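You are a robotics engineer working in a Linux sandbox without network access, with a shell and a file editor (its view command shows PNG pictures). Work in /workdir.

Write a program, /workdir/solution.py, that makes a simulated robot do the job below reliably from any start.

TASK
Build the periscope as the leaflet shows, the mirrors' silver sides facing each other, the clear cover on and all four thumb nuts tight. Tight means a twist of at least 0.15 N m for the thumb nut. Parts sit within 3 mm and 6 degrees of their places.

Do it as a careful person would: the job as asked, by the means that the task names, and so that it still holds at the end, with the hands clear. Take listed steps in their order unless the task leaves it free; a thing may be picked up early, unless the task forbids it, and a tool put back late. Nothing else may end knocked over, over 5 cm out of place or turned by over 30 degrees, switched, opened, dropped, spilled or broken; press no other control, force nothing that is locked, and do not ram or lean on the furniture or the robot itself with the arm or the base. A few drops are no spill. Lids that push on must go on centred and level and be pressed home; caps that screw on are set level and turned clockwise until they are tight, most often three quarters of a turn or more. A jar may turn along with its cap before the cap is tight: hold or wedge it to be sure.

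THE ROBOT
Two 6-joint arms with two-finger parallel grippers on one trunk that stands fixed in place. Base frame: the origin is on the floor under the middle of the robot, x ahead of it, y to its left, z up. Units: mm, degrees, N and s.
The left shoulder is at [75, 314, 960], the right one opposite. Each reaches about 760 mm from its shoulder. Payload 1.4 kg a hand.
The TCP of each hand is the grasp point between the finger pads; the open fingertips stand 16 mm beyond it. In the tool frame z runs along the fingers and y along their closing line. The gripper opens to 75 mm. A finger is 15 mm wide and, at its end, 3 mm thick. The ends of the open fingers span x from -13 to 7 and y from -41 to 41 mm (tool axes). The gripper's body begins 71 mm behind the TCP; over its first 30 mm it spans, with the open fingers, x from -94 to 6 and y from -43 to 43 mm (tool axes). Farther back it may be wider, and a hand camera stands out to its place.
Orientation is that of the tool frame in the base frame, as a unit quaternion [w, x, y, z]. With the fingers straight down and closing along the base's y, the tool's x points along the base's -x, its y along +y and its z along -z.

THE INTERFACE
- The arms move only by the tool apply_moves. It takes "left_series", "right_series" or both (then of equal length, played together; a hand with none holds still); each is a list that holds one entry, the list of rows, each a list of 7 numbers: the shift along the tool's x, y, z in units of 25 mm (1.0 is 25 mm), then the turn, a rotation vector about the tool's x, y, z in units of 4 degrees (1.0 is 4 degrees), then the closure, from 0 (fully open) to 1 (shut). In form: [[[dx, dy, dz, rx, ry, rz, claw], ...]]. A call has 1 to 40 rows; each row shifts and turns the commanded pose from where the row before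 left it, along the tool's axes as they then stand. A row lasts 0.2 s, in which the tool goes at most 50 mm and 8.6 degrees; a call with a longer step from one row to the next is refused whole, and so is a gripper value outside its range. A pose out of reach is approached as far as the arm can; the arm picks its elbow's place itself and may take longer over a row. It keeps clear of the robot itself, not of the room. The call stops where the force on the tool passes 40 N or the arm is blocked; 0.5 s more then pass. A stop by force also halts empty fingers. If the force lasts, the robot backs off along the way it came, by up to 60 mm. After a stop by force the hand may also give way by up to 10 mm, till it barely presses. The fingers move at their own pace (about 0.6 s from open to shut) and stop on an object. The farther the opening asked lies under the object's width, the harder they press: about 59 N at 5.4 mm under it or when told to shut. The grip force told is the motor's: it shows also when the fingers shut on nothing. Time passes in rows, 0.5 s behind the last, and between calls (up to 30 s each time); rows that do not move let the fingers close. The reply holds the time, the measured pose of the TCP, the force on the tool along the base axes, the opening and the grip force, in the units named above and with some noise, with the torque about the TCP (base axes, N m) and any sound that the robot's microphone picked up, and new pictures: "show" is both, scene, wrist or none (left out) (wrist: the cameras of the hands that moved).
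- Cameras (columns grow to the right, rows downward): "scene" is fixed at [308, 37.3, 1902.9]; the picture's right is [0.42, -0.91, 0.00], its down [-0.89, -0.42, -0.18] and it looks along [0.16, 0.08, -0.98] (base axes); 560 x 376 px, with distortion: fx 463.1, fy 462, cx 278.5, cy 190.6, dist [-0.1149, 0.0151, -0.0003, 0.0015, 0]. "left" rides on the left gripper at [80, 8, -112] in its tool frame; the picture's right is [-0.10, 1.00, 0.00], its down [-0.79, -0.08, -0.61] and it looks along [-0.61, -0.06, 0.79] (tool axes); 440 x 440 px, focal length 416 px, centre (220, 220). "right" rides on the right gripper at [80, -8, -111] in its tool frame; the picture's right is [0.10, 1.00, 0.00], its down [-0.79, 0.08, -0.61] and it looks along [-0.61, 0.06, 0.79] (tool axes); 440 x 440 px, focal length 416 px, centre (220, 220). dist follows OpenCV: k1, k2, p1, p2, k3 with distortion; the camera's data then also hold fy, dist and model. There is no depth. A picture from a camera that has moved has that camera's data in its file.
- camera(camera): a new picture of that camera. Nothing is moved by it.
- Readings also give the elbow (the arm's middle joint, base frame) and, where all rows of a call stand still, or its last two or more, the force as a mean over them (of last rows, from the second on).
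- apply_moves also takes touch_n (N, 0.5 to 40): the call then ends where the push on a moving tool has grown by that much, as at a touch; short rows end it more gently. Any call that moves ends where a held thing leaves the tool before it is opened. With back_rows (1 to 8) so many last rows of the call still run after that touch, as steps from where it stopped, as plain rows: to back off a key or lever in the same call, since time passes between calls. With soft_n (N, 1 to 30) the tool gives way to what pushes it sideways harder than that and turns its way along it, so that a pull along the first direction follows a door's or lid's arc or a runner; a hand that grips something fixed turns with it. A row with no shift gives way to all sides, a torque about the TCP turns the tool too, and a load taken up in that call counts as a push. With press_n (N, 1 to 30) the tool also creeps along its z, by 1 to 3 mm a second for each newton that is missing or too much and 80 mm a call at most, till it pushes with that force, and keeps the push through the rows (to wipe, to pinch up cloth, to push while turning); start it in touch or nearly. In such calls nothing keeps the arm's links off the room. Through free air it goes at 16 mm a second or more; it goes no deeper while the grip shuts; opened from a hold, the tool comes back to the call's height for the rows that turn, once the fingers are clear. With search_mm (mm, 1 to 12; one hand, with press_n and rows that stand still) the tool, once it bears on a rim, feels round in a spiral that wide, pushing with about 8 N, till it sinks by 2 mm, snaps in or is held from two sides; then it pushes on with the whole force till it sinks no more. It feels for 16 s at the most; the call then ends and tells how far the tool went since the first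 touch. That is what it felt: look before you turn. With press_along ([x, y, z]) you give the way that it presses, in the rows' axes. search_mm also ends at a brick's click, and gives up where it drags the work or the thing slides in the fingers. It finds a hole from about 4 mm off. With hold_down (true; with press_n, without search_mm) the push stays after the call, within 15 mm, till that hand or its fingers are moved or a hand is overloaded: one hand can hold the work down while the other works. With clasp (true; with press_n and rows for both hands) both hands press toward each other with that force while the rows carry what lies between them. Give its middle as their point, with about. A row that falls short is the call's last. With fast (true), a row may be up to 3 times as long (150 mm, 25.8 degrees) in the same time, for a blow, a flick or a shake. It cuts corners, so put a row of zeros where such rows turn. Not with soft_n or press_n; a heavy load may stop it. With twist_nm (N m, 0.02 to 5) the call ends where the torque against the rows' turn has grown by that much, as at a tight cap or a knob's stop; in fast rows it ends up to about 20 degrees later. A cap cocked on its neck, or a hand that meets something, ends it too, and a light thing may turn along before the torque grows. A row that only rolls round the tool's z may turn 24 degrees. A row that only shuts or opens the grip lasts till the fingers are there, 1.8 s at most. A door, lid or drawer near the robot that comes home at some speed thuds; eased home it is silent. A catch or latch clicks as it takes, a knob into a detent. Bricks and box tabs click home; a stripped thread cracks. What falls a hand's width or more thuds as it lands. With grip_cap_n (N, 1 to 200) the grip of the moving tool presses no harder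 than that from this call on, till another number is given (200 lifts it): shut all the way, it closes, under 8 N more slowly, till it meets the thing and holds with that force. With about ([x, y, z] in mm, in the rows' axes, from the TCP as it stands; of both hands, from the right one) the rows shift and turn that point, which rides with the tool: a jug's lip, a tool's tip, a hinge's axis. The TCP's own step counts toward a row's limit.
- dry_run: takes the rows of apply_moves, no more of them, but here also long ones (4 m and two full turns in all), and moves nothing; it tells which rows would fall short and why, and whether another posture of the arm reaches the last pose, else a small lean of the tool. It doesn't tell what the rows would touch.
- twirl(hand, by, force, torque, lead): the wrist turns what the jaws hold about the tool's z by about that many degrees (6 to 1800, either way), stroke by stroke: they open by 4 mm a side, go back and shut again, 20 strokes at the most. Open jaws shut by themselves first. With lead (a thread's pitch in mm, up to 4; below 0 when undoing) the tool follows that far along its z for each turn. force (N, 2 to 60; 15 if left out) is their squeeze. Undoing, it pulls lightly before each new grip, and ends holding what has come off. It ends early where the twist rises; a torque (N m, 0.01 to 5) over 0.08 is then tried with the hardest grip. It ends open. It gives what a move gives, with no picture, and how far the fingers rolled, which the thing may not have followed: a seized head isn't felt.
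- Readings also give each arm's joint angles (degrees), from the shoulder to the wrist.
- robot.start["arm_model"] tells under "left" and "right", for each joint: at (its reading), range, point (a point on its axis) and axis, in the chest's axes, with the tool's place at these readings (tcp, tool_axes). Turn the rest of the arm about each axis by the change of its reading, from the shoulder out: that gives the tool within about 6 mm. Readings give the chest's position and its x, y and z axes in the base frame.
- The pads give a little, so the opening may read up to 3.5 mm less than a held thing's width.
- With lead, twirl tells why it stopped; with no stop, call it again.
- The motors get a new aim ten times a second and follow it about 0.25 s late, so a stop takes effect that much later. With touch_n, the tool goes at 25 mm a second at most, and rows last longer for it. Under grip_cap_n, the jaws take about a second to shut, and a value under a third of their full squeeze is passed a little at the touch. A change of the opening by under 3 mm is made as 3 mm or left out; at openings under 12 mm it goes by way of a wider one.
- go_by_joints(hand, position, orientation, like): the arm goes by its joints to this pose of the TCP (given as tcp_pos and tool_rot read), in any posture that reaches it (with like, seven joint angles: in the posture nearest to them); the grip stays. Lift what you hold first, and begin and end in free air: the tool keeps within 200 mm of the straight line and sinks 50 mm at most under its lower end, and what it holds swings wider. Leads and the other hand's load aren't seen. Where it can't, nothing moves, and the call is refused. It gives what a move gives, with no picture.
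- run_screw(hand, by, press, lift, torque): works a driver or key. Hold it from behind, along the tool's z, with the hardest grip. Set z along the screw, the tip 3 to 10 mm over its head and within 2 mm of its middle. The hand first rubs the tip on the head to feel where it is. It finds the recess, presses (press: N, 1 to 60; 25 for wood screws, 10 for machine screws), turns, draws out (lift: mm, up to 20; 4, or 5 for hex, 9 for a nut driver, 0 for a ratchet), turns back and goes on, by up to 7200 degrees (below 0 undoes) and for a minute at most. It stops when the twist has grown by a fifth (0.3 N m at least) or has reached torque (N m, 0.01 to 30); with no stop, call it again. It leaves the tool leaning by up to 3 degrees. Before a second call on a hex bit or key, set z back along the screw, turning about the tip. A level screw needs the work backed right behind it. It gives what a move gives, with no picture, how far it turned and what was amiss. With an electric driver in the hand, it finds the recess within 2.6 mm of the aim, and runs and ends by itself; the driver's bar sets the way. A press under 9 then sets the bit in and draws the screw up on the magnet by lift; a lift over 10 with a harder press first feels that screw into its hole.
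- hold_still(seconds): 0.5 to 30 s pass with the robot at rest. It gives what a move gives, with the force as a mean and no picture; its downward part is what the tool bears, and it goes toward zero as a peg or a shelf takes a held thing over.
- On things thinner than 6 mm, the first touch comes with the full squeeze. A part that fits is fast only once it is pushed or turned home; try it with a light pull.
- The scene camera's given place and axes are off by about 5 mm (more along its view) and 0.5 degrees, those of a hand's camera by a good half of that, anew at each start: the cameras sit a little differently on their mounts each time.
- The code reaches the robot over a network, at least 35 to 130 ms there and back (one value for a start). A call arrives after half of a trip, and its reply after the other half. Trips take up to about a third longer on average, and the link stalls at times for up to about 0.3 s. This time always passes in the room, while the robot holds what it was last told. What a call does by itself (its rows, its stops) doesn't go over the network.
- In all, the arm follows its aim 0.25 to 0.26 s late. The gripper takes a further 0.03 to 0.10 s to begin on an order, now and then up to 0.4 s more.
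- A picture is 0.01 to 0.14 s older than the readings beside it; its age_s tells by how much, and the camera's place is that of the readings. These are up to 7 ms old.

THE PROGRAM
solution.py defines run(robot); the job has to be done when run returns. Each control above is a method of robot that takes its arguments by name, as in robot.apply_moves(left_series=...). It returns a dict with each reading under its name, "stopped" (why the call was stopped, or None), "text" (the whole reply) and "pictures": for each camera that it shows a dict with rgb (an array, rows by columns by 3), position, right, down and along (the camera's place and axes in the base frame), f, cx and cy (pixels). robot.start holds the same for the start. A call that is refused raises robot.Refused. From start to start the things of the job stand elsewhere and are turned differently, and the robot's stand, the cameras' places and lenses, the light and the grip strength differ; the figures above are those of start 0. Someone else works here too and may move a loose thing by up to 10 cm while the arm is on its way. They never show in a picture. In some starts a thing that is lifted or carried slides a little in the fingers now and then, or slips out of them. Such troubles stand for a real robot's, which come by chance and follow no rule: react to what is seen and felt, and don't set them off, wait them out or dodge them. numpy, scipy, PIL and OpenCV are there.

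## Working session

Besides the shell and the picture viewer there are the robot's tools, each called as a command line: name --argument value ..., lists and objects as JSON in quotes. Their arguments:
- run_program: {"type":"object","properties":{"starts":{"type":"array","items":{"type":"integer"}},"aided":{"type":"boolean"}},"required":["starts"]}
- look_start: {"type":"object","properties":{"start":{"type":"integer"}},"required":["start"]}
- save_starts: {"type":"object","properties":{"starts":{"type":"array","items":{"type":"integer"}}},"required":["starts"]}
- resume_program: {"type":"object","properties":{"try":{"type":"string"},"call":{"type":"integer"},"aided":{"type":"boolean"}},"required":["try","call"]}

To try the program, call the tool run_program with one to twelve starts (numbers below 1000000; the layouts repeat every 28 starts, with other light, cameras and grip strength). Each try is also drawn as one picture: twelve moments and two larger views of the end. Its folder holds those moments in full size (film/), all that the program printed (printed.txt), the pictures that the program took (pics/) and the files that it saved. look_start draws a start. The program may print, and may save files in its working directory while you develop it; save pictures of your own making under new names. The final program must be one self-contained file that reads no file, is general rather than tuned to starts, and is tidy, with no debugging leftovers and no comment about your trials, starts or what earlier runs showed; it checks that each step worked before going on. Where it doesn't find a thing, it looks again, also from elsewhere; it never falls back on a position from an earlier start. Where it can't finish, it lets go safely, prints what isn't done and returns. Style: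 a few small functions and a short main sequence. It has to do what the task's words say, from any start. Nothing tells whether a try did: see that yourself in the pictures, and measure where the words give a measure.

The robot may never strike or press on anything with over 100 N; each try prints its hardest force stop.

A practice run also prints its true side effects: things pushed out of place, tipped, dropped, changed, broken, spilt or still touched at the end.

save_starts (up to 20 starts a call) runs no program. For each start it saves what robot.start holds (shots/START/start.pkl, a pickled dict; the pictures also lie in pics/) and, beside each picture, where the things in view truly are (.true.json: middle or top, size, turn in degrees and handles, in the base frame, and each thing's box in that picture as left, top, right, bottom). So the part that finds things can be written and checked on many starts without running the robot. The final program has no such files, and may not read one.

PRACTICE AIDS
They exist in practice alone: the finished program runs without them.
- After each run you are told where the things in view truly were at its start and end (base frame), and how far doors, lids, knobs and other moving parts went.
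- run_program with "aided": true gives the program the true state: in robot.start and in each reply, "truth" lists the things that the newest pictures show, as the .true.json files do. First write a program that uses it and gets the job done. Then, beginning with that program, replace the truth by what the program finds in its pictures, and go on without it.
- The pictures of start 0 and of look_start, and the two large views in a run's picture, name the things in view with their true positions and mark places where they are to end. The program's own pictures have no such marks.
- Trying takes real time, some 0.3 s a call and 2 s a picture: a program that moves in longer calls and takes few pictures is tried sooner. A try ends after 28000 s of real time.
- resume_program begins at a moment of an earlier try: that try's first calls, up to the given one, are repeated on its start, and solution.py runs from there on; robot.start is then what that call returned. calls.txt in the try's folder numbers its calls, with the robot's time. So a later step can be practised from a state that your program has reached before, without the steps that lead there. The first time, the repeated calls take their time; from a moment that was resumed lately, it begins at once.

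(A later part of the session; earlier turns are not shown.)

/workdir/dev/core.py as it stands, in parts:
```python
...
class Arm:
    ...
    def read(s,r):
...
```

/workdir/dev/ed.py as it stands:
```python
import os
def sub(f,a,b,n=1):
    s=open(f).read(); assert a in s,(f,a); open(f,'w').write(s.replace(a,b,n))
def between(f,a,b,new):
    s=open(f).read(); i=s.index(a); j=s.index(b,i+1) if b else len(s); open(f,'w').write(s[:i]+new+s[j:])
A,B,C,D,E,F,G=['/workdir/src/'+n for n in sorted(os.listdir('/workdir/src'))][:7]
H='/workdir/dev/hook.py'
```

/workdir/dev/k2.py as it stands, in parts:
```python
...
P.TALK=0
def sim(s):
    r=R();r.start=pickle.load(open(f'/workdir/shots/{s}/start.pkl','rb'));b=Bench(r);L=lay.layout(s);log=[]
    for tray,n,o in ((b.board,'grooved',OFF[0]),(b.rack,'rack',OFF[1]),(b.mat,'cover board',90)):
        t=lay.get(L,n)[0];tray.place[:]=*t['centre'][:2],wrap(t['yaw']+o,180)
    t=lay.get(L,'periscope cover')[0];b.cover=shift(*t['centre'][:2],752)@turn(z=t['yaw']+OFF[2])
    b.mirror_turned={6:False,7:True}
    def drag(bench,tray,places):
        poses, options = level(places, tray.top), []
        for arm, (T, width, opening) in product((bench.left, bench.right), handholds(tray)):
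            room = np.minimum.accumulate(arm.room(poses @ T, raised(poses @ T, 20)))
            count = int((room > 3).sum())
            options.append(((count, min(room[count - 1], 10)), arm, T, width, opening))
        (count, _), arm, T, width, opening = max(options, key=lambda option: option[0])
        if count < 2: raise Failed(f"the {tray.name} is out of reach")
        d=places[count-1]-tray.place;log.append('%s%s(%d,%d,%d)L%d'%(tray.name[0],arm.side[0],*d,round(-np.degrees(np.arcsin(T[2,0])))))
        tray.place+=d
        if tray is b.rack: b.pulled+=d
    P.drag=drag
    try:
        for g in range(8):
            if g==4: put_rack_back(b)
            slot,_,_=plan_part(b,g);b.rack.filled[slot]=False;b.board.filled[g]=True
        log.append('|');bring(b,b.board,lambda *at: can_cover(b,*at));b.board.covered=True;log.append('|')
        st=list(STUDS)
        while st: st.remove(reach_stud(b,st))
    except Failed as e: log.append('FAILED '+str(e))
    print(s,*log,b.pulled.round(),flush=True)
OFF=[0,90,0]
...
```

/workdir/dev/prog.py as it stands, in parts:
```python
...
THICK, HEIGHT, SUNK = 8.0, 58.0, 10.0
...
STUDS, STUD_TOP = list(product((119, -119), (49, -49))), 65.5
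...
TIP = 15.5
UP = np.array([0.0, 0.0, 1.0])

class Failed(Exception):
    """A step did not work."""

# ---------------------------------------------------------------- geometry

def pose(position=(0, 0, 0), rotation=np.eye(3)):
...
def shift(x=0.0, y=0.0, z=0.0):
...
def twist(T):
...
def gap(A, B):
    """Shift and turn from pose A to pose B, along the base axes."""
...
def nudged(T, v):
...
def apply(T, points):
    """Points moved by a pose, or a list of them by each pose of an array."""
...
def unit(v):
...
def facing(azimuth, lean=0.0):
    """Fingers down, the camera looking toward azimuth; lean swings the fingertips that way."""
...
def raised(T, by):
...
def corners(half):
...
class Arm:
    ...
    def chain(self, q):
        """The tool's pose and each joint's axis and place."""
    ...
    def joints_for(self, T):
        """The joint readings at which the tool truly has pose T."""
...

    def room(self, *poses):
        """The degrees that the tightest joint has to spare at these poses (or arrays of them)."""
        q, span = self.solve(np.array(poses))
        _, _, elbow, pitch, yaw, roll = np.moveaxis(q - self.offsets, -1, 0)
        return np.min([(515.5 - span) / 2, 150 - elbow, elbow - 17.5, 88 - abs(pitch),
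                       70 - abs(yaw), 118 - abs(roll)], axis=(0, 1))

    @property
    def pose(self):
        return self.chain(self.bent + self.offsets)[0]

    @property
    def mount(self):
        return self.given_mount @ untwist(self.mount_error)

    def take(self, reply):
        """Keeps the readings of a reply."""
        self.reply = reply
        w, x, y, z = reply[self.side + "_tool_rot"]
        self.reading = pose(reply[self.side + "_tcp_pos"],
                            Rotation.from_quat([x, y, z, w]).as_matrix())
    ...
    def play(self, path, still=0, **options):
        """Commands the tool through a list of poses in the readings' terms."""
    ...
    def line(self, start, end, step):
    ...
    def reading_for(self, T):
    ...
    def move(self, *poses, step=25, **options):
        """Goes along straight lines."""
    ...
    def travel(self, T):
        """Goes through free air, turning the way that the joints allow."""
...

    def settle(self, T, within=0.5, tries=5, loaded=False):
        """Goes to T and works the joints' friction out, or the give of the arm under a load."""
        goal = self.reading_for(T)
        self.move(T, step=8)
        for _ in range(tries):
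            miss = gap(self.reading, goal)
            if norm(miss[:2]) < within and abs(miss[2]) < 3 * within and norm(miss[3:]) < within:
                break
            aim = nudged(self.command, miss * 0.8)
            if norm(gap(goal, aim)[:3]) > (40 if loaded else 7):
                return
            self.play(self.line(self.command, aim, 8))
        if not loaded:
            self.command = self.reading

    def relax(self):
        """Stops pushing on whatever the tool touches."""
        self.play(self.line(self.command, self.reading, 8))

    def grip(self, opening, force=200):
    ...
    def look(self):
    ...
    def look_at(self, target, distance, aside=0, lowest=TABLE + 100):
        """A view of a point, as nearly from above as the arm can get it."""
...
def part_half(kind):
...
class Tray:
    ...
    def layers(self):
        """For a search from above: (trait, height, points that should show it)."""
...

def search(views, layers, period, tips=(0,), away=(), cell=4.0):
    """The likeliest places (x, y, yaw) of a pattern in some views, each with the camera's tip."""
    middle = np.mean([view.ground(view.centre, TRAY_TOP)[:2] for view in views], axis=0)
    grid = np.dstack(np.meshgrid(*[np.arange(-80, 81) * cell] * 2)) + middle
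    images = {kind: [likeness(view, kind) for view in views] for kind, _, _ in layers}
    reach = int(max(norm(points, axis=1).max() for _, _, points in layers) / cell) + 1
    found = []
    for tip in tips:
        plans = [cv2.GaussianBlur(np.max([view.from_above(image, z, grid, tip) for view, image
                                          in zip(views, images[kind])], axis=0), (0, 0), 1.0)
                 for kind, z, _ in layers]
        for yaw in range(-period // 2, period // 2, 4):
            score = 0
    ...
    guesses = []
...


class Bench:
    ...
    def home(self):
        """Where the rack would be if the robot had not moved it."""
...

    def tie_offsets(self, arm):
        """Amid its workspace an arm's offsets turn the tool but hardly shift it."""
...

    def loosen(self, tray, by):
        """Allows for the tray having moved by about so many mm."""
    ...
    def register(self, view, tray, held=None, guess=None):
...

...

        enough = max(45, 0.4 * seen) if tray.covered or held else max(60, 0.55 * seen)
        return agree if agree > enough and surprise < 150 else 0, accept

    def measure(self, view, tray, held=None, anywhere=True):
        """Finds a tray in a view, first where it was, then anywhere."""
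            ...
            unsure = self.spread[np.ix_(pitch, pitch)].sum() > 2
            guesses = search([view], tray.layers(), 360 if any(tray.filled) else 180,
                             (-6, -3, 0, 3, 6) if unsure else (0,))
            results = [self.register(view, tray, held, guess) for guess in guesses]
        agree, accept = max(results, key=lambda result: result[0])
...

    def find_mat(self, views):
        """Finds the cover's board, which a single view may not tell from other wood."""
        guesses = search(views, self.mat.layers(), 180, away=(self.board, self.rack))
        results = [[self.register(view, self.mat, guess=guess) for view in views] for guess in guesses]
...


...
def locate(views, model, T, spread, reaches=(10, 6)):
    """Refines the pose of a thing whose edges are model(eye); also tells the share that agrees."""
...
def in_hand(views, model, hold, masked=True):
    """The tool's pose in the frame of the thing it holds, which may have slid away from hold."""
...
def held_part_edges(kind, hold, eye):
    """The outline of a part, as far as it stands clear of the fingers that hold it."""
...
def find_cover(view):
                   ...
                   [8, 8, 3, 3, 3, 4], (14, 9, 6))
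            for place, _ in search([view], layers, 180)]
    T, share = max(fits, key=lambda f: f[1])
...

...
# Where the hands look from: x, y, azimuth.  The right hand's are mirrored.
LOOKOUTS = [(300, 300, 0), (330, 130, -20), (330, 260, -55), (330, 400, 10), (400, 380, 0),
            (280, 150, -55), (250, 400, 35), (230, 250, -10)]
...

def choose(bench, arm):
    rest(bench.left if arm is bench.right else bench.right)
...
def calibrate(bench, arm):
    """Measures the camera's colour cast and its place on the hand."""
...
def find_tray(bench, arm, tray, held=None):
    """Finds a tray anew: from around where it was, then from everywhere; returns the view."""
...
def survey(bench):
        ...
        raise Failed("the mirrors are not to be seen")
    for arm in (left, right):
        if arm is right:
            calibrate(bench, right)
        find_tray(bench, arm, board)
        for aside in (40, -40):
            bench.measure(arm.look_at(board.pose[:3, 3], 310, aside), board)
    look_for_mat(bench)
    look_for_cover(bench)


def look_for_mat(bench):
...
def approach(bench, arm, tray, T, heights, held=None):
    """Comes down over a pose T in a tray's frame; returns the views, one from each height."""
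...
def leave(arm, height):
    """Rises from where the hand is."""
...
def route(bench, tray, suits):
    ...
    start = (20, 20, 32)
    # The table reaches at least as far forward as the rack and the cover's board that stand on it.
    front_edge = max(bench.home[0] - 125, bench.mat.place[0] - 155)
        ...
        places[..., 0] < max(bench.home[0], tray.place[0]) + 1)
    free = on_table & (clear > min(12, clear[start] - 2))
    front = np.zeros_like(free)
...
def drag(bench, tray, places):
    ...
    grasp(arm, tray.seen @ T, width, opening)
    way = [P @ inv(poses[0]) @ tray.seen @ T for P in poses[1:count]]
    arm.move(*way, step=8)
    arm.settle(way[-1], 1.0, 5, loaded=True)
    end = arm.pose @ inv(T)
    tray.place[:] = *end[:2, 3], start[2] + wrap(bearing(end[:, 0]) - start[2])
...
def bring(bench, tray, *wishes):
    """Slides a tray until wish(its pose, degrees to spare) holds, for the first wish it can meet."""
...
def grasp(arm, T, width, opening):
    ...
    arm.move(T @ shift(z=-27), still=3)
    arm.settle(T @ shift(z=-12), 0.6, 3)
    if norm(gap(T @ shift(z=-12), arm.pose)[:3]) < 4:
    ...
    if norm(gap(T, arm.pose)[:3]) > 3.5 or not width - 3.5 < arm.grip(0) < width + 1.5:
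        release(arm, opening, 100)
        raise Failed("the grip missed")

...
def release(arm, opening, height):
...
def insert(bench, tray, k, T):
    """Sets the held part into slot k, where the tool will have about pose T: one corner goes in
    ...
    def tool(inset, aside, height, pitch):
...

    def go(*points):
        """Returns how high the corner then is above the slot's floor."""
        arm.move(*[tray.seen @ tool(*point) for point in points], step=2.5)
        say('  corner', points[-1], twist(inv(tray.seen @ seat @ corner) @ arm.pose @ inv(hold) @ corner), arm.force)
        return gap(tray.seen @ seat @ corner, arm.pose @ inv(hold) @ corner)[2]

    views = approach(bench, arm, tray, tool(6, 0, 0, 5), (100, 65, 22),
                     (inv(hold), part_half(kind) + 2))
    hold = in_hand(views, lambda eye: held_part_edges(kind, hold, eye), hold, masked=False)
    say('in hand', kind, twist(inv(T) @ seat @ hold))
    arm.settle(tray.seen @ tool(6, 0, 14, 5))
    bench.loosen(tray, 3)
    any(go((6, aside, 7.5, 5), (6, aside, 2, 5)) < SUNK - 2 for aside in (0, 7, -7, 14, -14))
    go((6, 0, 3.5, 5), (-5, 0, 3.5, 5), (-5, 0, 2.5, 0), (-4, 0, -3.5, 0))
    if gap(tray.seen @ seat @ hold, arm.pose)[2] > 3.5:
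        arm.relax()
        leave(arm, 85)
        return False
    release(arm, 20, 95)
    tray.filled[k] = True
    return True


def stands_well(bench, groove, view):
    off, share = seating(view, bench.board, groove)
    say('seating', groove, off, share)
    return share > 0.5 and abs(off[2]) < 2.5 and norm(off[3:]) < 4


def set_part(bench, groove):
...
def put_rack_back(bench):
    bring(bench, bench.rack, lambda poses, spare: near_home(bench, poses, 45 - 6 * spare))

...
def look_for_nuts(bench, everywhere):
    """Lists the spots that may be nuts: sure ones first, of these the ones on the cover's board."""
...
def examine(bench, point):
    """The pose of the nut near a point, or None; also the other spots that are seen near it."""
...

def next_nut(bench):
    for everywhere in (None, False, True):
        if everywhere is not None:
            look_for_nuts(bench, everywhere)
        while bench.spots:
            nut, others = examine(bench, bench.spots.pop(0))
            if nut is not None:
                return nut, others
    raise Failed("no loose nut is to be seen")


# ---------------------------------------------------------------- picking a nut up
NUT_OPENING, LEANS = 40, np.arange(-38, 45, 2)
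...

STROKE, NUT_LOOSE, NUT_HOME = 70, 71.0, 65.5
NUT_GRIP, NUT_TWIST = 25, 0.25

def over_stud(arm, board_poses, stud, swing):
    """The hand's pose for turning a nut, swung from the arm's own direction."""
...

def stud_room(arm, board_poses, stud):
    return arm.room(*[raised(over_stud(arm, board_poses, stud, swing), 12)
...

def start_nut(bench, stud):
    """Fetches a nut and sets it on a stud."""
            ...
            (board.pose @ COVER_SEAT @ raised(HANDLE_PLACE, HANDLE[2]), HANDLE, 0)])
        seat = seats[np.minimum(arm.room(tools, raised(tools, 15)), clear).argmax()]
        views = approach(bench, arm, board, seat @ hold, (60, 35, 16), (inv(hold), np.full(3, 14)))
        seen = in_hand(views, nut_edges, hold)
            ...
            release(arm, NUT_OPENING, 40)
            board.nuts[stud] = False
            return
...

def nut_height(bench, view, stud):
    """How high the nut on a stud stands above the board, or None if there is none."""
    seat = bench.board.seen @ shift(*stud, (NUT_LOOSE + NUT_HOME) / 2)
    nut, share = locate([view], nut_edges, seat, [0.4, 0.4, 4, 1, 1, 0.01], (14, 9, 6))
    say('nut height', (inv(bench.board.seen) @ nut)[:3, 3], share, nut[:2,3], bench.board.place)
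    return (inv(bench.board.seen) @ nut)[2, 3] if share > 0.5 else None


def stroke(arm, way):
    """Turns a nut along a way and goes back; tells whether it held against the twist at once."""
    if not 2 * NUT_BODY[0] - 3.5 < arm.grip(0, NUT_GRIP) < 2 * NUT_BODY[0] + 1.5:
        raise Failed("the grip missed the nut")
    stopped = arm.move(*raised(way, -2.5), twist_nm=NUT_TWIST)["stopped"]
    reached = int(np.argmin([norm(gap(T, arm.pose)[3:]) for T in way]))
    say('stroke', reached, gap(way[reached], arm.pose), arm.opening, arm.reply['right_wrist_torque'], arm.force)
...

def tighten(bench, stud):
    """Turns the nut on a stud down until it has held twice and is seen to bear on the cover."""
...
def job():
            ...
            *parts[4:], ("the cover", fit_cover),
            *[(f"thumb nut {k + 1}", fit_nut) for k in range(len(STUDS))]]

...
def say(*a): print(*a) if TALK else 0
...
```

```bash
cd /workdir; cp -r src /tmp/src_016; cat > /tmp/e1.py <<'E'
import sys; sys.path.insert(0,'/workdir/dev')
from ed import *
# ---- arm
between(A,'    def settle(self','    def relax(self','''    def settle(self, T, within=0.5, tries=5):
        """Goes to T and works the joints' friction out."""
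        goal = self.reading_for(T)
        self.move(T, step=8)
        for _ in range(tries):
            miss = gap(self.reading, goal)
            if norm(miss[:2]) < within and abs(miss[2]) < 2 and norm(miss[3:]) < within:
                break
            aim = nudged(self.command, miss * [0.8, 0.8, 0.6, 0.8, 0.8, 0.8])
            if norm(gap(goal, aim)[:3]) > 7:
                return
            self.play(self.line(self.command, aim, 8))
        self.command = self.reading

    def haul(self, way):
        """Drags a load along a way, bending the soft wrist against it as far as it gives."""
        bend = np.zeros(6)
        for k, T in enumerate([*way[::2], *[way[-1]] * 5]):
            q = self.joints_for(T)
            self.play(self.line(self.command, self.chain(q + bend)[0], 8))
            if k >= len(way) / 2 and norm(gap(T, self.pose)[:2]) < 3:
                break
            bend[3:] = np.clip(bend + 0.7 * (q - self.q), -18, 18)[3:]

''')
# ---- seeing
sub(B,'def search(views, layers, period, tips','def search(views, layers, yaws, tips')
sub(B,'for yaw in range(-period // 2, period // 2, 4):','for yaw in yaws:')
sub(B,'''        enough = max(45, 0.4 * seen) if tray.covered or held else max(60, 0.55 * seen)
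''','''        known = tray.covered or held or (guess is None and tray.slots)
        enough = max(35, 0.4 * seen) if known else max(60, 0.55 * seen)
''')
sub(B,'''            guesses = search([view], tray.layers(), 360 if any(tray.filled) else 180,
                             (-6, -3, 0, 3, 6) if unsure else (0,))
''','''            yaws = tray.place[2] + HALF_TURN
            if tray is self.rack and tray.seen is None:
                yaws = np.r_[yaws, yaws + 180]
            guesses = search([view], tray.layers(), yaws, (-6, -3, 0, 3, 6) if unsure else (0,))
''')
sub(B,'self.mat.layers(), 180, away','self.mat.layers(), HALF_TURN, away')
sub(C,'search([view], layers, 180)','search([view], layers, HALF_TURN)')
sub(A,'UP = np.array([0.0, 0.0, 1.0])','UP, HALF_TURN = np.array([0.0, 0.0, 1.0]), np.arange(-90, 90, 4)')
sub(B,'''    def tie_offsets(''','''    @property
    def front(self):
        """The table reaches at least as far forward as the trays that were found on it."""
        return max(self.home[0] - 125, self.mat.place[0] - 155)

    def tie_offsets(''')
# ---- moving
between(D,'LOOKOUTS =','def choose','''LOOKOUTS = [(300, 300, 0), (330, 130, -20), (330, 260, -55), (330, 350, 25), (400, 340, 15),
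            (280, 150, -55), (330, 40, -40), (250, 340, 45), (230, 250, -10)]


def rest(arm):
    """Takes an arm out of the other's way."""
    T = shift(210, 1.15 * arm.root[1], 990) @ facing(0)
    if norm(gap(arm.pose, T)[:3]) > 40:
        arm.travel(T)


''')
between(D,'''    for arm in (left, right):
        if arm is right:''','''    look_for_mat(bench)''','''    calibrate(bench, right)
    with suppress(Failed):
        find_tray(bench, right, board)
    for arm in (left, right):
        find_tray(bench, choose(bench, arm), board)
        for aside in (40, -40):
            bench.measure(arm.look_at(board.pose[:3, 3], 310, aside), board)
''')
between(D,'    # The table reaches at least','    free = on_table','''    on_table = (places[..., 0] > min(bench.front, tray.place[0]) - 1) & (
        places[..., 0] < max(bench.home[0], tray.place[0]) + 1)
''')
sub(D,'''    way = [P @ inv(poses[0]) @ tray.seen @ T for P in poses[1:count]]
    arm.move(*way, step=8)
    arm.settle(way[-1], 1.0, 5, loaded=True)
''','''    arm.haul(poses[1:count] @ inv(poses[0]) @ arm.pose)
''')
between(D,'''    arm.settle(T @ shift(z=-12), 0.6, 3)''','''        release(arm, opening, 100)''','''    for goal in (T @ shift(z=-12), T):
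        arm.settle(goal, 0.6, 3)
        miss = twist(inv(goal) @ arm.pose)
        if norm(miss[:2]) > 3.5 or miss[2] < -4.5:
            break
    else:
        if width - 3.5 < arm.grip(0) < width + 1.5:
            return
''')
sub(D,'''        release(arm, opening, 100)
        raise Failed("the grip missed")''','''    release(arm, opening, 100)
    raise Failed("the grip missed")''')
# ---- parts
between(E,'    def go(*points):','    release(arm, 20, 95)','''    def go(*points):
        """Returns where the leading corner then is: inset, aside and above the slot's floor."""
        arm.move(*[tray.seen @ tool(*point) for point in points], step=2.5)
        say('  corner', np.array(points[-1]), twist(inv(tray.seen @ seat @ corner) @ arm.pose @ inv(hold) @ corner), arm.force)
        return (inv(tray.seen @ seat @ corner) @ arm.pose @ inv(hold) @ corner)[:3, 3] * [-lead, 1, 1]

    views = approach(bench, arm, tray, tool(4, 0, 0, 5), (100, 65, 22),
                     (inv(hold), part_half(kind) + 2))
    hold = in_hand(views, lambda eye: held_part_edges(kind, hold, eye), hold, masked=False)
    say('in hand', kind, twist(inv(T) @ seat @ hold))
    arm.settle(tray.seen @ tool(4, 0, 14, 5))
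    bench.loosen(tray, 3)
    aside = 0.0
    for guess in (0, 0, 1.5, -1.5, 3, -3):
        _, reached, height = go((4, aside + guess, 13.5, 5), (4, aside + guess, 3.5, 5))
        if height < SUNK - 2:
            break
        aside += guess - reached
    for push in (6, 11, 16):
        if go((-push, aside + guess, 6.5, 5))[0] < -0.8:
            break
    go((-push, aside, 5, 0), (-push, aside, 1, 0), (-1, 0, 0, 0), (-1, 0, -3.5, 0))
    feet = apply(arm.pose @ inv(hold), corners(part_half(kind))[1::2])[:, 2]
    say('  feet', feet - (tray.seen @ seat @ corner)[2, 3])
    if feet.max() > (tray.seen @ seat @ corner)[2, 3] + SUNK / 2:
        arm.relax()
        leave(arm, 85)
        return False
''')
sub(E,'45 - 6 * spare','40 - 4 * spare')
# ---- nuts
between(F,'def next_nut','# ------','''def next_nut(bench):
    for everywhere in (False, True):
        look_for_nuts(bench, everywhere)
        while bench.spots:
            nut, others = examine(bench, bench.spots.pop(0))
            if nut is not None:
                return nut, others
    raise Failed("no loose nut is to be seen")


''')
between(F,'STROKE, NUT_LOOSE','def over_stud','''STROKE, PITCH = 70, 1.0
# Heights of a nut above the board: just set on, run down, and bearing on the cover.
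NUT_LOOSE, NUT_DOWN, NUT_HOME = 71.0, 66.7, 65.5
NUT_GRIP, NUT_TWIST = 25, 0.2


''')
between(F,'def stud_room','def start_nut','''def stud_room(bench, arm, board_poses, stud):
    """The degrees that an arm has to spare at a stud; none where it juts out over the table."""
    tools = [over_stud(arm, board_poses, stud, swing) for swing in (-STROKE, 0, STROKE)]
    return np.minimum(arm.room(*raised(np.array(tools), 12)), (tools[0][..., 0, 3] - bench.front + 85) / 4)


def reach_stud(bench, studs, arms):
    """One of these arms and a stud that it can work on; the board is moved if there is none."""
    def rooms(poses, studs=studs, arms=arms):
        return np.sort([np.max([stud_room(bench, arm, poses, stud) for arm in arms], axis=0)
                        for stud in studs], axis=0)

    def two(poses, spare):
        return rooms(poses)[-2:][0] > spare

    def all_four(poses, spare):
        return two(poses, spare) & (rooms(poses, STUDS, (bench.left, bench.right))[0] > spare)

    if rooms(bench.board.pose)[-1] < 2.5:
        bring(bench, bench.board, all_four, two, lambda poses, spare: rooms(poses)[-1] > spare)
    return max(product(arms, studs), key=lambda way: stud_room(bench, way[0], bench.board.pose, way[1]))


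''')
sub(F,'''        seat = seats[np.minimum(arm.room(tools, raised(tools, 15)), clear).argmax()]
''','''        room = np.minimum(arm.room(tools, raised(tools, 15)), clear)
        board_ahead = unit(tools[:, :3, 3] - board.pose[:3, 3]) * tools[:, :3, 0]
        seat = seats[(np.minimum(room, 6) + 2 * np.minimum(board_ahead.sum(1), 0.3) + room / 100).argmax()]
''')
sub(F,'board.nuts[stud] = False','board.nuts[stud] = None')
between(F,'def nut_height','def stroke','''def nut_height(bench, view, stud):
    """How high the nut on a stud stands above the board."""
    board = bench.board
    seat = board.seen @ shift(*stud, (NUT_LOOSE + NUT_HOME) / 2)
    nut, share = locate([view], nut_edges, seat, [0.4, 0.4, 4, 1, 1, 0.01], (14, 9, 6))
    say('nut height', (inv(bench.board.seen) @ nut)[:3, 3], share, nut[:2,3], bench.board.place)
    if share < 0.35:
        if board.nuts[stud] is None:
            del board.nuts[stud]
        raise Failed("the nut is not on its stud")
    return (inv(board.seen) @ nut)[2, 3]


''')
between(F,'def tighten(',None,'''def watch_nut(bench, arm, stud):
    """Brings a hand around the nut on a stud.  Yields the nut's height and the way of a stroke,
    after a new look each time."""
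    board, way = bench.board, None
    choose(bench, arm).claw = 1 - NUT_OPENING / 75
    start = inv(board.pose) @ over_stud(arm, board.pose, stud, STROKE)
    view = approach(bench, arm, board, start, (45, 15))[-1]
    for _ in range(12):
        height = nut_height(bench, view, stud)
        fresh = np.array([over_stud(arm, board.seen, stud, swing)
                          for swing in np.linspace(STROKE, -STROKE, 22)])
        if way is None or norm(gap(way[0], fresh[0])[:2]) > 3.5:
            way = fresh
            arm.settle(way[0])
        yield height, way
        bench.loosen(board, 3)
        view = arm.look()
        if not bench.measure(view, board) or arm.room(*way) < 0:
            raise Failed("the board has moved")
    raise Failed("the nut does not go down")


def fit_nut(bench):
    """Sets a nut on and runs it down to just above the cover.  Tightened before the others are
    on, it would lever the cover up."""
    arm, board = bench.right, bench.board
    loose = [stud for stud in board.nuts if board.nuts[stud] is None]
    _, stud = reach_stud(bench, loose or [stud for stud in STUDS if stud not in board.nuts], [arm])
    if not loose:
        start_nut(bench, stud)
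    for height, way in watch_nut(bench, arm, stud):
        strokes = round((height - NUT_DOWN) / PITCH * 180 / STROKE)
        if strokes < 1:
            break
        for _ in range(min(strokes, 4)):
            stroke(arm, way)
    board.nuts[stud] = 0
    leave(arm, 60)


def tighten_nut(bench):
    """Turns a nut until it has held against the twist twice.  Each nut has two such turns, as its
    neighbour's tightening may ease it."""
    turns = bench.board.nuts
    arm, stud = reach_stud(bench, [(x, y) for x, y in STUDS if turns[x, y] <= min(turns[x, -y], 1)],
                           (bench.left, bench.right))
    holds = 0
    for height, way in watch_nut(bench, arm, stud):
        if holds >= 2 and height < NUT_HOME + 1.5:
            break
        holds = holds + 1 if stroke(arm, way) else 0
    turns[stud] += 1
    leave(arm, 60)
''')
sub(G,'''            *[(f"thumb nut {k + 1}", fit_nut) for k in range(len(STUDS))]]''','''            *[(f"thumb nut {k + 1}", fit_nut) for k in range(len(STUDS))],
            *[("tightening a thumb nut", tighten_nut)] * 2 * len(STUDS)]''')
E
python /tmp/e1.py && python dev/build.py dev && cat dev/build.py dev/e6.py; ls dev/prog.py -la; cat dev/prog.py | head -5
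```

```text
import sys,glob
src=''.join(open(f).read() for f in sorted(glob.glob('/workdir/src/*.py')))
open('/workdir/dev/prog.py','w').write(src+'\ndef say(*a): print(*a) if TALK else 0\nTALK=1\ndef show(*a): pass\n')
if len(sys.argv)>1:
    src+='\n\n'+open('/workdir/dev/hook.py').read()
    for f in sys.argv[1:]:
        if f!='dev': src+='\n\n'+open(f).read()
open('/workdir/solution.py','w').write(src)
def main(robot):
    bench, steps = restore(robot, STATE)
    for _ in range(COUNT):
        if not steps or not attempt(bench, *steps[0][1:]): break
        say('DONE', steps.pop(0)[0]); keep(bench, steps)
run=guarded(main)
-rw-r--r-- 1 agent agent 83257 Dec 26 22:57 dev/prog.py
"""Builds the periscope: walls, panes, mirrors, cover, thumb nuts.

Lengths are in mm and angles in degrees; poses are 4 x 4 matrices.  The hand cameras do all the
seeing.  Every picture of the board or the rack also refines the arms' joint offsets.
"""
```

```bash
cd /workdir; cat > /tmp/e2.py <<'E'
import sys; sys.path.insert(0,'/workdir/dev')
from ed import *
sub(E,'go((-push, aside + guess, 6.5, 5))','go((-push, aside, 6.5, 5))')
between(F,'    for _ in range(12):\n        height = nut_height','def fit_nut','''    for _ in range(12):
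        fresh = np.array([over_stud(arm, board.seen, stud, swing)
                          for swing in np.linspace(STROKE, -STROKE, 22)])
        if norm(gap(arm.pose, fresh[0])[:2]) > 12 or arm.room(*fresh) < 0:
            break
        height = nut_height(bench, view, stud)
        if way is None or norm(gap(way[0], fresh[0])[:2]) > 3.5:
            way = fresh
            arm.settle(way[0])
        yield height, way
        bench.loosen(board, 3)
        view = arm.look()
        if not bench.measure(view, board):
            break
    raise Failed("the nut does not go down, or the board has moved")


''')
s=open('/workdir/dev/k2.py').read()
s=s.replace('''        while st: st.remove(reach_stud(b,st))
''','''        while st: st.remove(reach_stud(b,st,[b.right])[1])
        log.append('|');turns={s:0 for s in STUDS}
        for _ in range(8):
            a,stud=reach_stud(b,[(x, y) for x, y in STUDS if turns[x, y] <= min(turns[x, -y], 1)],(b.left,b.right));turns[stud]+=1;log.append(a.side[0]+str(STUDS.index(stud)))
''').replace("b.pulled.round(),flush","b.pulled.round(),b.board.place.round(),'%.0fs'%(time.time()-t0),flush").replace("def sim(s):","def sim(s):\n    t0=time.time()")
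open('/workdir/dev/k2.py','w').write(s)
E
python /tmp/e2.py && python dev/build.py dev && cd dev && (python k2.py $(seq 0 2 27) > /tmp/k2a.txt & python k2.py $(seq 1 2 27) > /tmp/k2b.txt; wait; sort -n /tmp/k2a.txt /tmp/k2b.txt)
```

```text
0 bl(-80,-40,18)L0 rl(-30,0,0)L0 rl(-50,0,-6)L0 rl(70,0,6)L0 | | bl(10,-40,54)L0 bl(0,-70,96)L20 bl(-60,70,-66)L20 | l1 r2 bl(0,0,-42)L0 l0 l0 l1 r3 r3 l2 [-10.   0.   0.] [428.  77.  77.] 15s
1 bl(-100,10,-36)L10 rl(-30,0,0)L0 rl(20,0,0)L0 | | bl(-40,-10,162)L0 bl(-30,-20,-150)L0 | l2 r1 r0 r1 r0 l3 l2 l3 [-10.   0.   0.] [382.  56. -80.] 8s
2 br(-130,30,-42)L30 rl(-30,0,0)L0 rl(20,0,0)L0 | | bl(-80,-30,-126)L0 | l2 r1 l3 l2 l3 r0 r1 r0 [-10.   0.   0.] [387.  52. -81.] 7s
3 br(-130,90,-72)L0 | | bl(-40,-70,-18)L10 | r1 r0 r1 r0 l2 r3 l2 r3 [0. 0. 0.] [ 333. -104.   -1.] 4s
4 bl(-150,110,84)L20 | | bl(-10,-50,-30)L10 | r2 l1 r3 r2 r3 l0 l1 l0 [0. 0. 0.] [344. -65. 143.] 4s
5 br(-120,50,-66)L20 rl(-30,0,-6)L0 rl(-50,0,12)L0 rl(70,0,-6)L0 | | bl(0,-60,-126)L10 bl(0,30,162)L10 bl(0,0,12)L10 | l3 r1 l2 l3 l2 r0 r1 r0 [-10.   0.   0.] [434.   6. -91.] 11s
6 br(-120,50,-54)L10 rl(-30,0,6)L0 rl(20,0,-6)L0 | | br(-30,-70,66)L10 br(20,0,-156)L0 | r1 l2 r0 r1 r0 l3 l2 l3 [-10.   0.   0.] [407. -59. -70.] 9s
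7 bl(-80,10,-42)L10 | | bl(-40,-30,-120)L0 | r2 l1 l0 l1 l0 r3 r2 r3 [0. 0. 0.] [ 383.  -10. -246.] 4s
8 br(-90,30,-54)L20 rl(-30,0,0)L0 rl(-50,0,6)L0 rl(70,0,-6)L0 | | bl(-20,-60,-114)L10 bl(0,30,162)L10 bl(0,0,6)L0 | r3 l0 l1 l0 l1 r2 r3 r2 [-10.   0.   0.] [427.  22.  83.] 11s
9 br(-150,30,-24)L20 rl(-30,0,0)L0 rl(-50,0,6)L0 rl(70,0,-6)L0 | | bl(-10,-40,-126)L10 bl(0,10,168)L0 bl(0,0,6)L0 | l0 r3 r2 r3 r2 l1 l0 l1 [-10.   0.   0.] [430.  11.  86.] 13s
10 bl(-140,100,24)L30 rl(-30,0,0)L0 rl(-50,0,0)L0 rl(70,0,0)L0 | | bl(-20,-40,-114)L10 bl(0,0,162)L0 bl(0,0,12)L0 | r3 l1 l0 l1 l0 r2 r3 r2 [-10.   0.   0.] [422.   5.  88.] 12s
11 bl(-90,10,48)L10 rl(-30,0,0)L0 rl(-50,0,-6)L0 rl(70,0,6)L0 | | bl(40,-40,24)L10 bl(0,-60,126)L10 bl(0,-20,18)L20 | r0 l1 r0 l1 bl(-60,90,72)L20 l3 l2 l3 l2 [-10.   0.   0.] [429.  90. 254.] 17s
12 bl(-40,40,-24)L0 | | bl(-80,-40,30)L0 bl(20,40,120)L0 | l0 r3 l2 r3 l2 l1 l0 l1 [0. 0. 0.] [379.  63.  54.] 5s
13 bl(-70,40,-24)L10 rl(-30,0,0)L0 rl(20,0,0)L0 | | bl(-60,-60,-156)L0 bl(10,0,150)L0 | r0 l3 r1 r0 r1 l2 l3 l2 [-10.   0.   0.] [ 402.   19. -106.] 8s
14 bl(-140,110,30)L30 rl(-30,0,0)L0 rl(-50,0,-6)L0 rl(70,0,6)L0 | | bl(-10,-80,-114)L20 bl(0,30,156)L10 bl(0,0,18)L10 | l0 r2 r3 r2 r3 l1 l0 l1 [-10.   0.   0.] [433.  -5.  90.] 11s
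15 bl(-60,40,-12)L0 rl(-30,0,0)L0 rl(20,0,0)L0 | | bl(-40,-20,162)L0 bl(-20,-40,-150)L0 | l2 r1 l3 l2 l3 r0 r1 r0 [-10.   0.   0.] [391.  29. -78.] 8s
16 bl(-140,0,12)L20 rl(-30,0,0)L0 rl(-50,0,-6)L0 rl(70,0,6)L0 | | bl(-10,-60,-108)L10 bl(0,30,156)L10 bl(0,0,12)L0 | r3 l0 r2 r3 r2 l1 l0 l1 [-10.   0.   0.] [428.   7.  85.] 12s
17 bl(-60,20,36)L0 rl(-30,0,-6)L0 rl(20,0,6)L0 | | bl(-40,-50,-84)L0 bl(20,10,150)L0 | l0 r3 l2 r3 l2 l1 l0 l1 [-10.   0.   0.] [409.  56.  69.] 7s
18 bl(-50,10,30)L0 rl(-30,0,-6)L0 rl(20,0,6)L0 | | bl(-50,-100,-84)L0 bl(20,60,144)L0 | l0 r3 l2 r3 l2 l1 l0 l1 [-10.   0.   0.] [412.  77.  68.] 8s
19 br(-140,40,-6)L20 rl(-30,0,0)L0 rl(-50,0,6)L0 rl(70,0,-6)L0 | | bl(-10,-80,-120)L20 bl(0,50,156)L10 bl(0,0,12)L0 | l0 r3 r2 r3 r2 l1 l0 l1 [-10.   0.   0.] [430.  13.  86.] 12s
20 bl(-50,20,-18)L0 rl(-30,0,0)L0 rl(20,0,0)L0 | | bl(-60,-40,-162)L0 bl(10,0,150)L0 | l3 r0 l2 l3 l2 l1 r0 l1 [-10.   0.   0.] [ 401.   39. -110.] 8s
21 bl(-160,100,90)L30 | | bl(-20,-60,-54)L0 | r2 l1 r3 r2 r3 l0 l1 l0 [0. 0. 0.] [370. -25. 120.] 4s
22 bl(-150,20,0)L20 rl(-30,0,0)L0 rl(-50,0,6)L0 rl(70,0,-6)L0 | | bl(-20,-60,-114)L10 bl(0,0,162)L10 bl(0,0,12)L10 | r3 l0 r2 r3 r2 l1 l0 l1 [-10.   0.   0.] [427.  -5.  88.] 12s
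23 bl(-50,30,-6)L0 rl(-30,0,0)L0 rl(20,0,0)L0 | | bl(-40,-10,150)L0 bl(-20,-10,-150)L0 | l2 r1 l3 l2 l3 r0 r1 r0 [-10.   0.   0.] [384.  58. -81.] 8s
24 bl(-70,50,-42)L10 rl(-30,0,0)L0 rl(20,0,0)L0 | | bl(-40,-10,162)L0 bl(-20,-40,-150)L0 | l2 r1 l3 l2 l3 r0 r1 r0 [-10.   0.   0.] [391.  37. -79.] 8s
25 bl(-50,20,-18)L0 rl(-30,0,0)L0 rl(20,0,0)L0 | | bl(-30,-10,150)L0 bl(-30,-10,-150)L0 | l2 r1 r0 r1 r0 l3 l2 l3 [-10.   0.   0.] [382.  59. -81.] 8s
26 br(-50,0,24)L20 bl(-40,20,-42)L20 bl(-10,0,-6)L20 bl(-10,10,-6)L20 bl(-20,40,-18)L20 rl(-30,0,0)L0 rl(-50,0,6)L0 rl(70,0,-6)L0 | | bl(0,-70,-90)L10 br(0,0,-174)L0 bl(0,0,-6)L10 | r2 l0 l1 l0 l1 r3 r2 r3 [-10.   0.   0.] [ 433.  -25. -265.] 25s
27 bl(-150,-10,18)L20 rl(-30,0,0)L0 rl(-50,0,6)L0 rl(70,0,-6)L0 | | bl(-20,-60,-114)L10 bl(0,10,162)L10 bl(0,0,12)L0 | l0 r3 r2 r3 r2 l1 l0 l1 [-10.   0.   0.] [430.   7.  87.] 12s
```

```bash
cd /workdir; python - <<'E'
import sys; sys.path.insert(0,'/workdir/dev')
from ed import *
sub(E,'40 - 4 * spare','50 - 5 * spare'); sub(F,'71.0, 66.7, 65.5','71.0, 66.9, 65.5')
E
python dev/build.py dev; python -c "
import numpy as np; print(type(round(np.float64(2.3))))"; python -c "import solution"
```

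```text
<class 'int'>
```

run_program --starts '[2,3,10,0,21]'

```text
start 2: the program ran to its end; ended at 2354 s after 1635 calls; force stops 0; side effects: ps side on the floor; ps long0 on the floor; ps long1 on the floor; ps end0 on the floor; ps end1 on the floor; ps window0 on the floor; picture: runs/017_start2/film.png
truly, at the start (base frame, mm): grooved periscope board middle [597.0, 52.0, 782.0], turned -93.0 degrees; long wall middle [603.0, 338.0, 776.0], turned -90.0 degrees; long wall middle [551.0, 338.0, 776.0], turned -90.0 degrees; end wall middle [499.0, 390.0, 776.0], turned -90.0 degrees; window pane middle [447.0, 390.0, 776.0], turned -90.0 degrees; window pane middle [447.0, 286.0, 776.0], turned -90.0 degrees; red-backed mirror middle [395.0, 390.0, 776.0], turned -90.0 degrees; red-backed mirror middle [395.0, 286.0, 776.0], turned -90.0 degrees; periscope cover middle [503.0, -215.0, 768.0], turned -1.0 degrees; thumb nut middle [373.0, -318.0, 761.0], turned 112.0 degrees; thumb nut middle [446.0, -348.0, 761.0], turned 88.0 degrees; thumb nut middle [629.0, -402.0, 749.0], turned -119.0 degrees; thumb nut middle [578.0, -398.0, 749.0], turned -42.0 degrees; cover board middle [503.0, -251.0, 746.0], turned -91.0 degrees; wall rack middle [499.0, 338.0, 748.0], turned -90.0 degrees
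truly, at the end (base frame, mm): grooved periscope board middle [423.0, 72.0, 42.0], turned 86.0 degrees; long wall middle [464.0, 108.0, 37.0], turned 86.0 degrees; long wall middle [380.0, 35.0, 37.0], turned -94.0 degrees; end wall middle [430.0, 175.0, 37.0], turned -4.0 degrees; end wall middle [416.0, -32.0, 37.0], turned -4.0 degrees; window pane middle [388.0, 145.0, 37.0], turned 86.0 degrees; window pane middle [456.0, -1.0, 37.0], turned -94.0 degrees; red-backed mirror middle [427.0, 136.0, 37.0], turned -49.0 degrees; red-backed mirror middle [418.0, 5.0, 37.0], turned 131.0 degrees; periscope cover middle [423.0, 72.0, 82.0], turned -94.0 degrees; thumb nut middle [366.0, -44.0, 82.0], turned -76.0 degrees; thumb nut middle [481.0, 187.0, 81.0], turned 80.0 degrees; thumb nut middle [414.0, -309.0, 761.0], turned -116.0 degrees; thumb nut middle [383.0, 194.0, 82.0], turned 27.0 degrees; wall rack middle [474.0, 349.0, 748.0], turned -95.0 degrees; cover board middle [503.0, -251.0, 746.0], turned -91.0 degrees
set_part: the long wall does not stand well
fit_nut: no loose nut is to be seen
fit_nut: the board is not to be seen
fit_nut: the board is not to be seen
fit_nut: the board is not to be seen
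fit_nut: the board is not to be seen
Not done: thumb nut 4; tightening a thumb nut; tightening a thumb nut; tightening a thumb nut; tightening a thumb nut; tightening a thumb nut; tightening a thumb nut; tightening a thumb nut; tightening a thumb nut

start 3: the program ran to its end; ended at 1278 s after 810 calls; force stops 0; side effects: none; picture: runs/017_start3/film.png
truly, at the start (base frame, mm): grooved periscope board middle [503.0, -124.0, 782.0], turned 89.0 degrees; long wall middle [503.0, 188.0, 776.0], turned -90.0 degrees; long wall middle [451.0, 188.0, 776.0], turned -90.0 degrees; end wall middle [399.0, 240.0, 776.0], turned -90.0 degrees; end wall middle [399.0, 136.0, 776.0], turned -90.0 degrees; window pane middle [347.0, 240.0, 776.0], turned -90.0 degrees; window pane middle [347.0, 136.0, 776.0], turned -90.0 degrees; red-backed mirror middle [295.0, 240.0, 776.0], turned -90.0 degrees; red-backed mirror middle [295.0, 136.0, 776.0], turned -90.0 degrees; periscope cover middle [400.0, -356.0, 768.0], turned 0.0 degrees; thumb nut middle [321.0, -475.0, 761.0], turned -157.0 degrees; thumb nut middle [376.0, -521.0, 753.0], turned 6.0 degrees; thumb nut middle [432.0, -462.0, 761.0], turned -90.0 degrees; thumb nut middle [496.0, -462.0, 761.0], turned -90.0 degrees; cover board middle [400.0, -392.0, 746.0], turned -90.0 degrees; wall rack middle [399.0, 188.0, 748.0], turned -90.0 degrees
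truly, at the end (base frame, mm): grooved periscope board middle [335.0, -94.0, 782.0], turned -20.0 degrees; long wall middle [359.0, -144.0, 777.0], turned 160.0 degrees; long wall middle [312.0, -44.0, 777.0], turned 160.0 degrees; end wall middle [238.0, -58.0, 777.0], turned 70.0 degrees; end wall middle [433.0, -131.0, 777.0], turned -110.0 degrees; window pane middle [256.0, -106.0, 777.0], turned 160.0 degrees; window pane middle [416.0, -82.0, 777.0], turned 159.0 degrees; red-backed mirror middle [274.0, -71.0, 777.0], turned 25.0 degrees; red-backed mirror middle [398.0, -117.0, 777.0], turned -155.0 degrees; periscope cover middle [333.0, -94.0, 834.0], turned -21.0 degrees; thumb nut middle [207.0, -98.0, 822.0], turned 141.0 degrees; thumb nut middle [376.0, -521.0, 753.0], turned 6.0 degrees; thumb nut middle [241.0, -6.0, 820.0], turned -50.0 degrees; thumb nut middle [496.0, -462.0, 761.0], turned -90.0 degrees; cover board middle [400.0, -392.0, 746.0], turned -90.0 degrees; wall rack middle [399.0, 188.0, 748.0], turned -90.0 degrees
fit_nut: the nut does not go down, or the board has moved
fit_nut: the nut does not go down, or the board has moved
fit_nut: the board is not where the arm can work on it
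fit_nut: the board is not where the arm can work on it
fit_nut: the board is not where the arm can work on it
Not done: thumb nut 2; thumb nut 3; thumb nut 4; tightening a thumb nut; tightening a thumb nut; tightening a thumb nut; tightening a thumb nut; tightening a thumb nut; tightening a thumb nut; tightening a thumb nut; tightening a thumb nut

start 10: the program ran to its end; ended at 2547 s after 1702 calls; force stops 1, the hardest at 48 N; side effects: none; picture: runs/017_start10/film.png
truly, at the start (base frame, mm): grooved periscope board middle [582.0, -55.0, 782.0], turned 4.0 degrees; long wall middle [651.0, 290.0, 776.0], turned -90.0 degrees; long wall middle [599.0, 290.0, 776.0], turned -90.0 degrees; end wall middle [547.0, 341.0, 776.0], turned -90.0 degrees; end wall middle [548.0, 237.0, 776.0], turned -90.0 degrees; window pane middle [495.0, 341.0, 776.0], turned -90.0 degrees; window pane middle [496.0, 237.0, 776.0], turned -90.0 degrees; red-backed mirror middle [443.0, 341.0, 776.0], turned -90.0 degrees; red-backed mirror middle [444.0, 237.0, 776.0], turned -90.0 degrees; periscope cover middle [513.0, -233.0, 768.0], turned -5.0 degrees; thumb nut middle [458.0, -384.0, 761.0], turned -60.0 degrees; thumb nut middle [520.0, -394.0, 761.0], turned 163.0 degrees; thumb nut middle [566.0, -350.0, 761.0], turned -9.0 degrees; thumb nut middle [402.0, -340.0, 752.0], turned -61.0 degrees; cover board middle [551.0, -302.0, 746.0], turned -93.0 degrees; wall rack middle [547.0, 289.0, 748.0], turned -90.0 degrees
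truly, at the end (base frame, mm): grooved periscope board middle [408.0, -59.0, 782.0], turned 90.0 degrees; long wall middle [448.0, -20.0, 777.0], turned 90.0 degrees; long wall middle [369.0, -99.0, 777.0], turned -90.0 degrees; end wall middle [409.0, 45.0, 777.0], turned -180.0 degrees; end wall middle [408.0, -163.0, 777.0], turned -180.0 degrees; window pane middle [369.0, 11.0, 777.0], turned -90.0 degrees; window pane middle [447.0, -130.0, 777.0], turned -90.0 degrees; red-backed mirror middle [409.0, 7.0, 777.0], turned -45.0 degrees; red-backed mirror middle [409.0, -126.0, 777.0], turned 135.0 degrees; periscope cover middle [409.0, -60.0, 822.0], turned 90.0 degrees; thumb nut middle [457.0, -178.0, 821.0], turned -1.0 degrees; thumb nut middle [457.0, 60.0, 821.0], turned -135.0 degrees; thumb nut middle [359.0, 60.0, 821.0], turned 156.0 degrees; thumb nut middle [359.0, -178.0, 821.0], turned -142.0 degrees; cover board middle [558.0, -351.0, 746.0], turned -89.0 degrees; wall rack middle [571.0, 303.0, 748.0], turned -88.0 degrees
fit_nut: the right arm was stopped on its way
tighten_nut: the nut does not go down, or the board has moved
tighten_nut: the nut does not go down, or the board has moved
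The periscope is built.

start 0: the program ran to its end; ended at 610 s after 454 calls; force stops 0; side effects: none; picture: runs/017_start0/film.png
truly, at the start (base frame, mm): grooved periscope board middle [558.0, 157.0, 782.0], turned -163.0 degrees; long wall middle [653.0, 388.0, 776.0], turned -90.0 degrees; long wall middle [601.0, 388.0, 776.0], turned -90.0 degrees; end wall middle [549.0, 440.0, 776.0], turned -90.0 degrees; end wall middle [549.0, 336.0, 776.0], turned -90.0 degrees; window pane middle [497.0, 440.0, 776.0], turned -90.0 degrees; window pane middle [497.0, 336.0, 776.0], turned -90.0 degrees; red-backed mirror middle [445.0, 440.0, 776.0], turned -90.0 degrees; red-backed mirror middle [445.0, 336.0, 776.0], turned -90.0 degrees; periscope cover middle [550.0, -156.0, 768.0], turned 0.0 degrees; thumb nut middle [575.0, -285.0, 761.0], turned -111.0 degrees; thumb nut middle [743.0, -276.0, 749.0], turned -9.0 degrees; thumb nut middle [496.0, -309.0, 751.0], turned 102.0 degrees; thumb nut middle [646.0, -262.0, 761.0], turned -90.0 degrees; wall rack middle [549.0, 388.0, 748.0], turned -90.0 degrees; cover board middle [550.0, -192.0, 746.0], turned -90.0 degrees
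truly, at the end (base frame, mm): grooved periscope board middle [475.0, 119.0, 782.0], turned -135.0 degrees; long wall middle [531.0, 120.0, 777.0], turned 45.0 degrees; long wall middle [420.0, 119.0, 777.0], turned -135.0 degrees; end wall middle [549.0, 193.0, 777.0], turned 134.0 degrees; end wall middle [401.0, 46.0, 777.0], turned 135.0 degrees; window pane middle [493.0, 439.0, 762.0], turned -85.0 degrees; window pane middle [403.0, 333.0, 775.0], turned -96.0 degrees; red-backed mirror middle [362.0, 439.0, 776.0], turned -96.0 degrees; red-backed mirror middle [352.0, 338.0, 775.0], turned -96.0 degrees; periscope cover middle [550.0, -156.0, 768.0], turned 0.0 degrees; thumb nut middle [575.0, -285.0, 761.0], turned -111.0 degrees; thumb nut middle [743.0, -276.0, 749.0], turned -9.0 degrees; thumb nut middle [496.0, -309.0, 751.0], turned 102.0 degrees; thumb nut middle [646.0, -262.0, 761.0], turned -90.0 degrees; wall rack middle [464.0, 378.0, 749.0], turned -96.0 degrees
put_rack_back: the grip missed
put_rack_back: the grip missed
put_rack_back: the grip missed
put_rack_back: the grip missed
put_rack_back: the grip missed
Not done: the rack in its place; the pane in groove 5; the pane in groove 6; the mirror in groove 7; the mirror in groove 8; the cover; thumb nut 1; thumb nut 2; thumb nut 3; thumb nut 4; tightening a thumb nut; tightening a thumb nut; tightening a thumb nut; tightening a thumb nut; tightening a thumb nut; tightening a thumb nut; tightening a thumb nut; tightening a thumb nut

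start 21: the program ran to its end; ended at 1050 s after 685 calls; force stops 0; side effects: none; picture: runs/017_start21/film.png
truly, at the start (base frame, mm): grooved periscope board middle [550.0, -65.0, 782.0], turned 84.0 degrees; long wall middle [553.0, 238.0, 776.0], turned -90.0 degrees; long wall middle [501.0, 238.0, 776.0], turned -90.0 degrees; end wall middle [449.0, 290.0, 776.0], turned -90.0 degrees; end wall middle [449.0, 186.0, 776.0], turned -90.0 degrees; window pane middle [397.0, 290.0, 776.0], turned -90.0 degrees; window pane middle [397.0, 186.0, 776.0], turned -90.0 degrees; red-backed mirror middle [345.0, 290.0, 776.0], turned -90.0 degrees; red-backed mirror middle [345.0, 186.0, 776.0], turned -90.0 degrees; periscope cover middle [348.0, -249.0, 768.0], turned -105.0 degrees; thumb nut middle [472.0, -461.0, 749.0], turned 84.0 degrees; thumb nut middle [347.0, -438.0, 761.0], turned -46.0 degrees; thumb nut middle [560.0, -470.0, 749.0], turned 166.0 degrees; thumb nut middle [526.0, -417.0, 761.0], turned -177.0 degrees; cover board middle [450.0, -342.0, 746.0], turned -90.0 degrees; wall rack middle [449.0, 238.0, 748.0], turned -90.0 degrees
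truly, at the end (base frame, mm): grooved periscope board middle [384.0, 50.0, 782.0], turned 173.0 degrees; long wall middle [419.0, 6.0, 777.0], turned 173.0 degrees; long wall middle [349.0, 93.0, 778.0], turned 173.0 degrees; end wall middle [281.0, 63.0, 777.0], turned 83.0 degrees; end wall middle [488.0, 37.0, 777.0], turned 83.0 degrees; window pane middle [310.0, 19.0, 777.0], turned 173.0 degrees; window pane middle [459.0, 80.0, 777.0], turned 173.0 degrees; red-backed mirror middle [319.0, 58.0, 777.0], turned 38.0 degrees; red-backed mirror middle [450.0, 42.0, 777.0], turned -142.0 degrees; periscope cover middle [383.0, 51.0, 830.0], turned 173.0 degrees; thumb nut middle [472.0, -461.0, 749.0], turned 84.0 degrees; thumb nut middle [272.0, 113.0, 820.0], turned -138.0 degrees; thumb nut middle [560.0, -470.0, 749.0], turned 166.0 degrees; thumb nut middle [526.0, -417.0, 761.0], turned -177.0 degrees; cover board middle [450.0, -342.0, 746.0], turned -90.0 degrees; wall rack middle [449.0, 238.0, 748.0], turned -90.0 degrees
fit_nut: the nut does not go down, or the board has moved
fit_nut: the board is not where the arm can work on it
fit_nut: the board is not where the arm can work on it
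fit_nut: the board is not where the arm can work on it
fit_nut: the board is not where the arm can work on it
Not done: thumb nut 1; thumb nut 2; thumb nut 3; thumb nut 4; tightening a thumb nut; tightening a thumb nut; tightening a thumb nut; tightening a thumb nut; tightening a thumb nut; tightening a thumb nut; tightening a thumb nut; tightening a thumb nut
```

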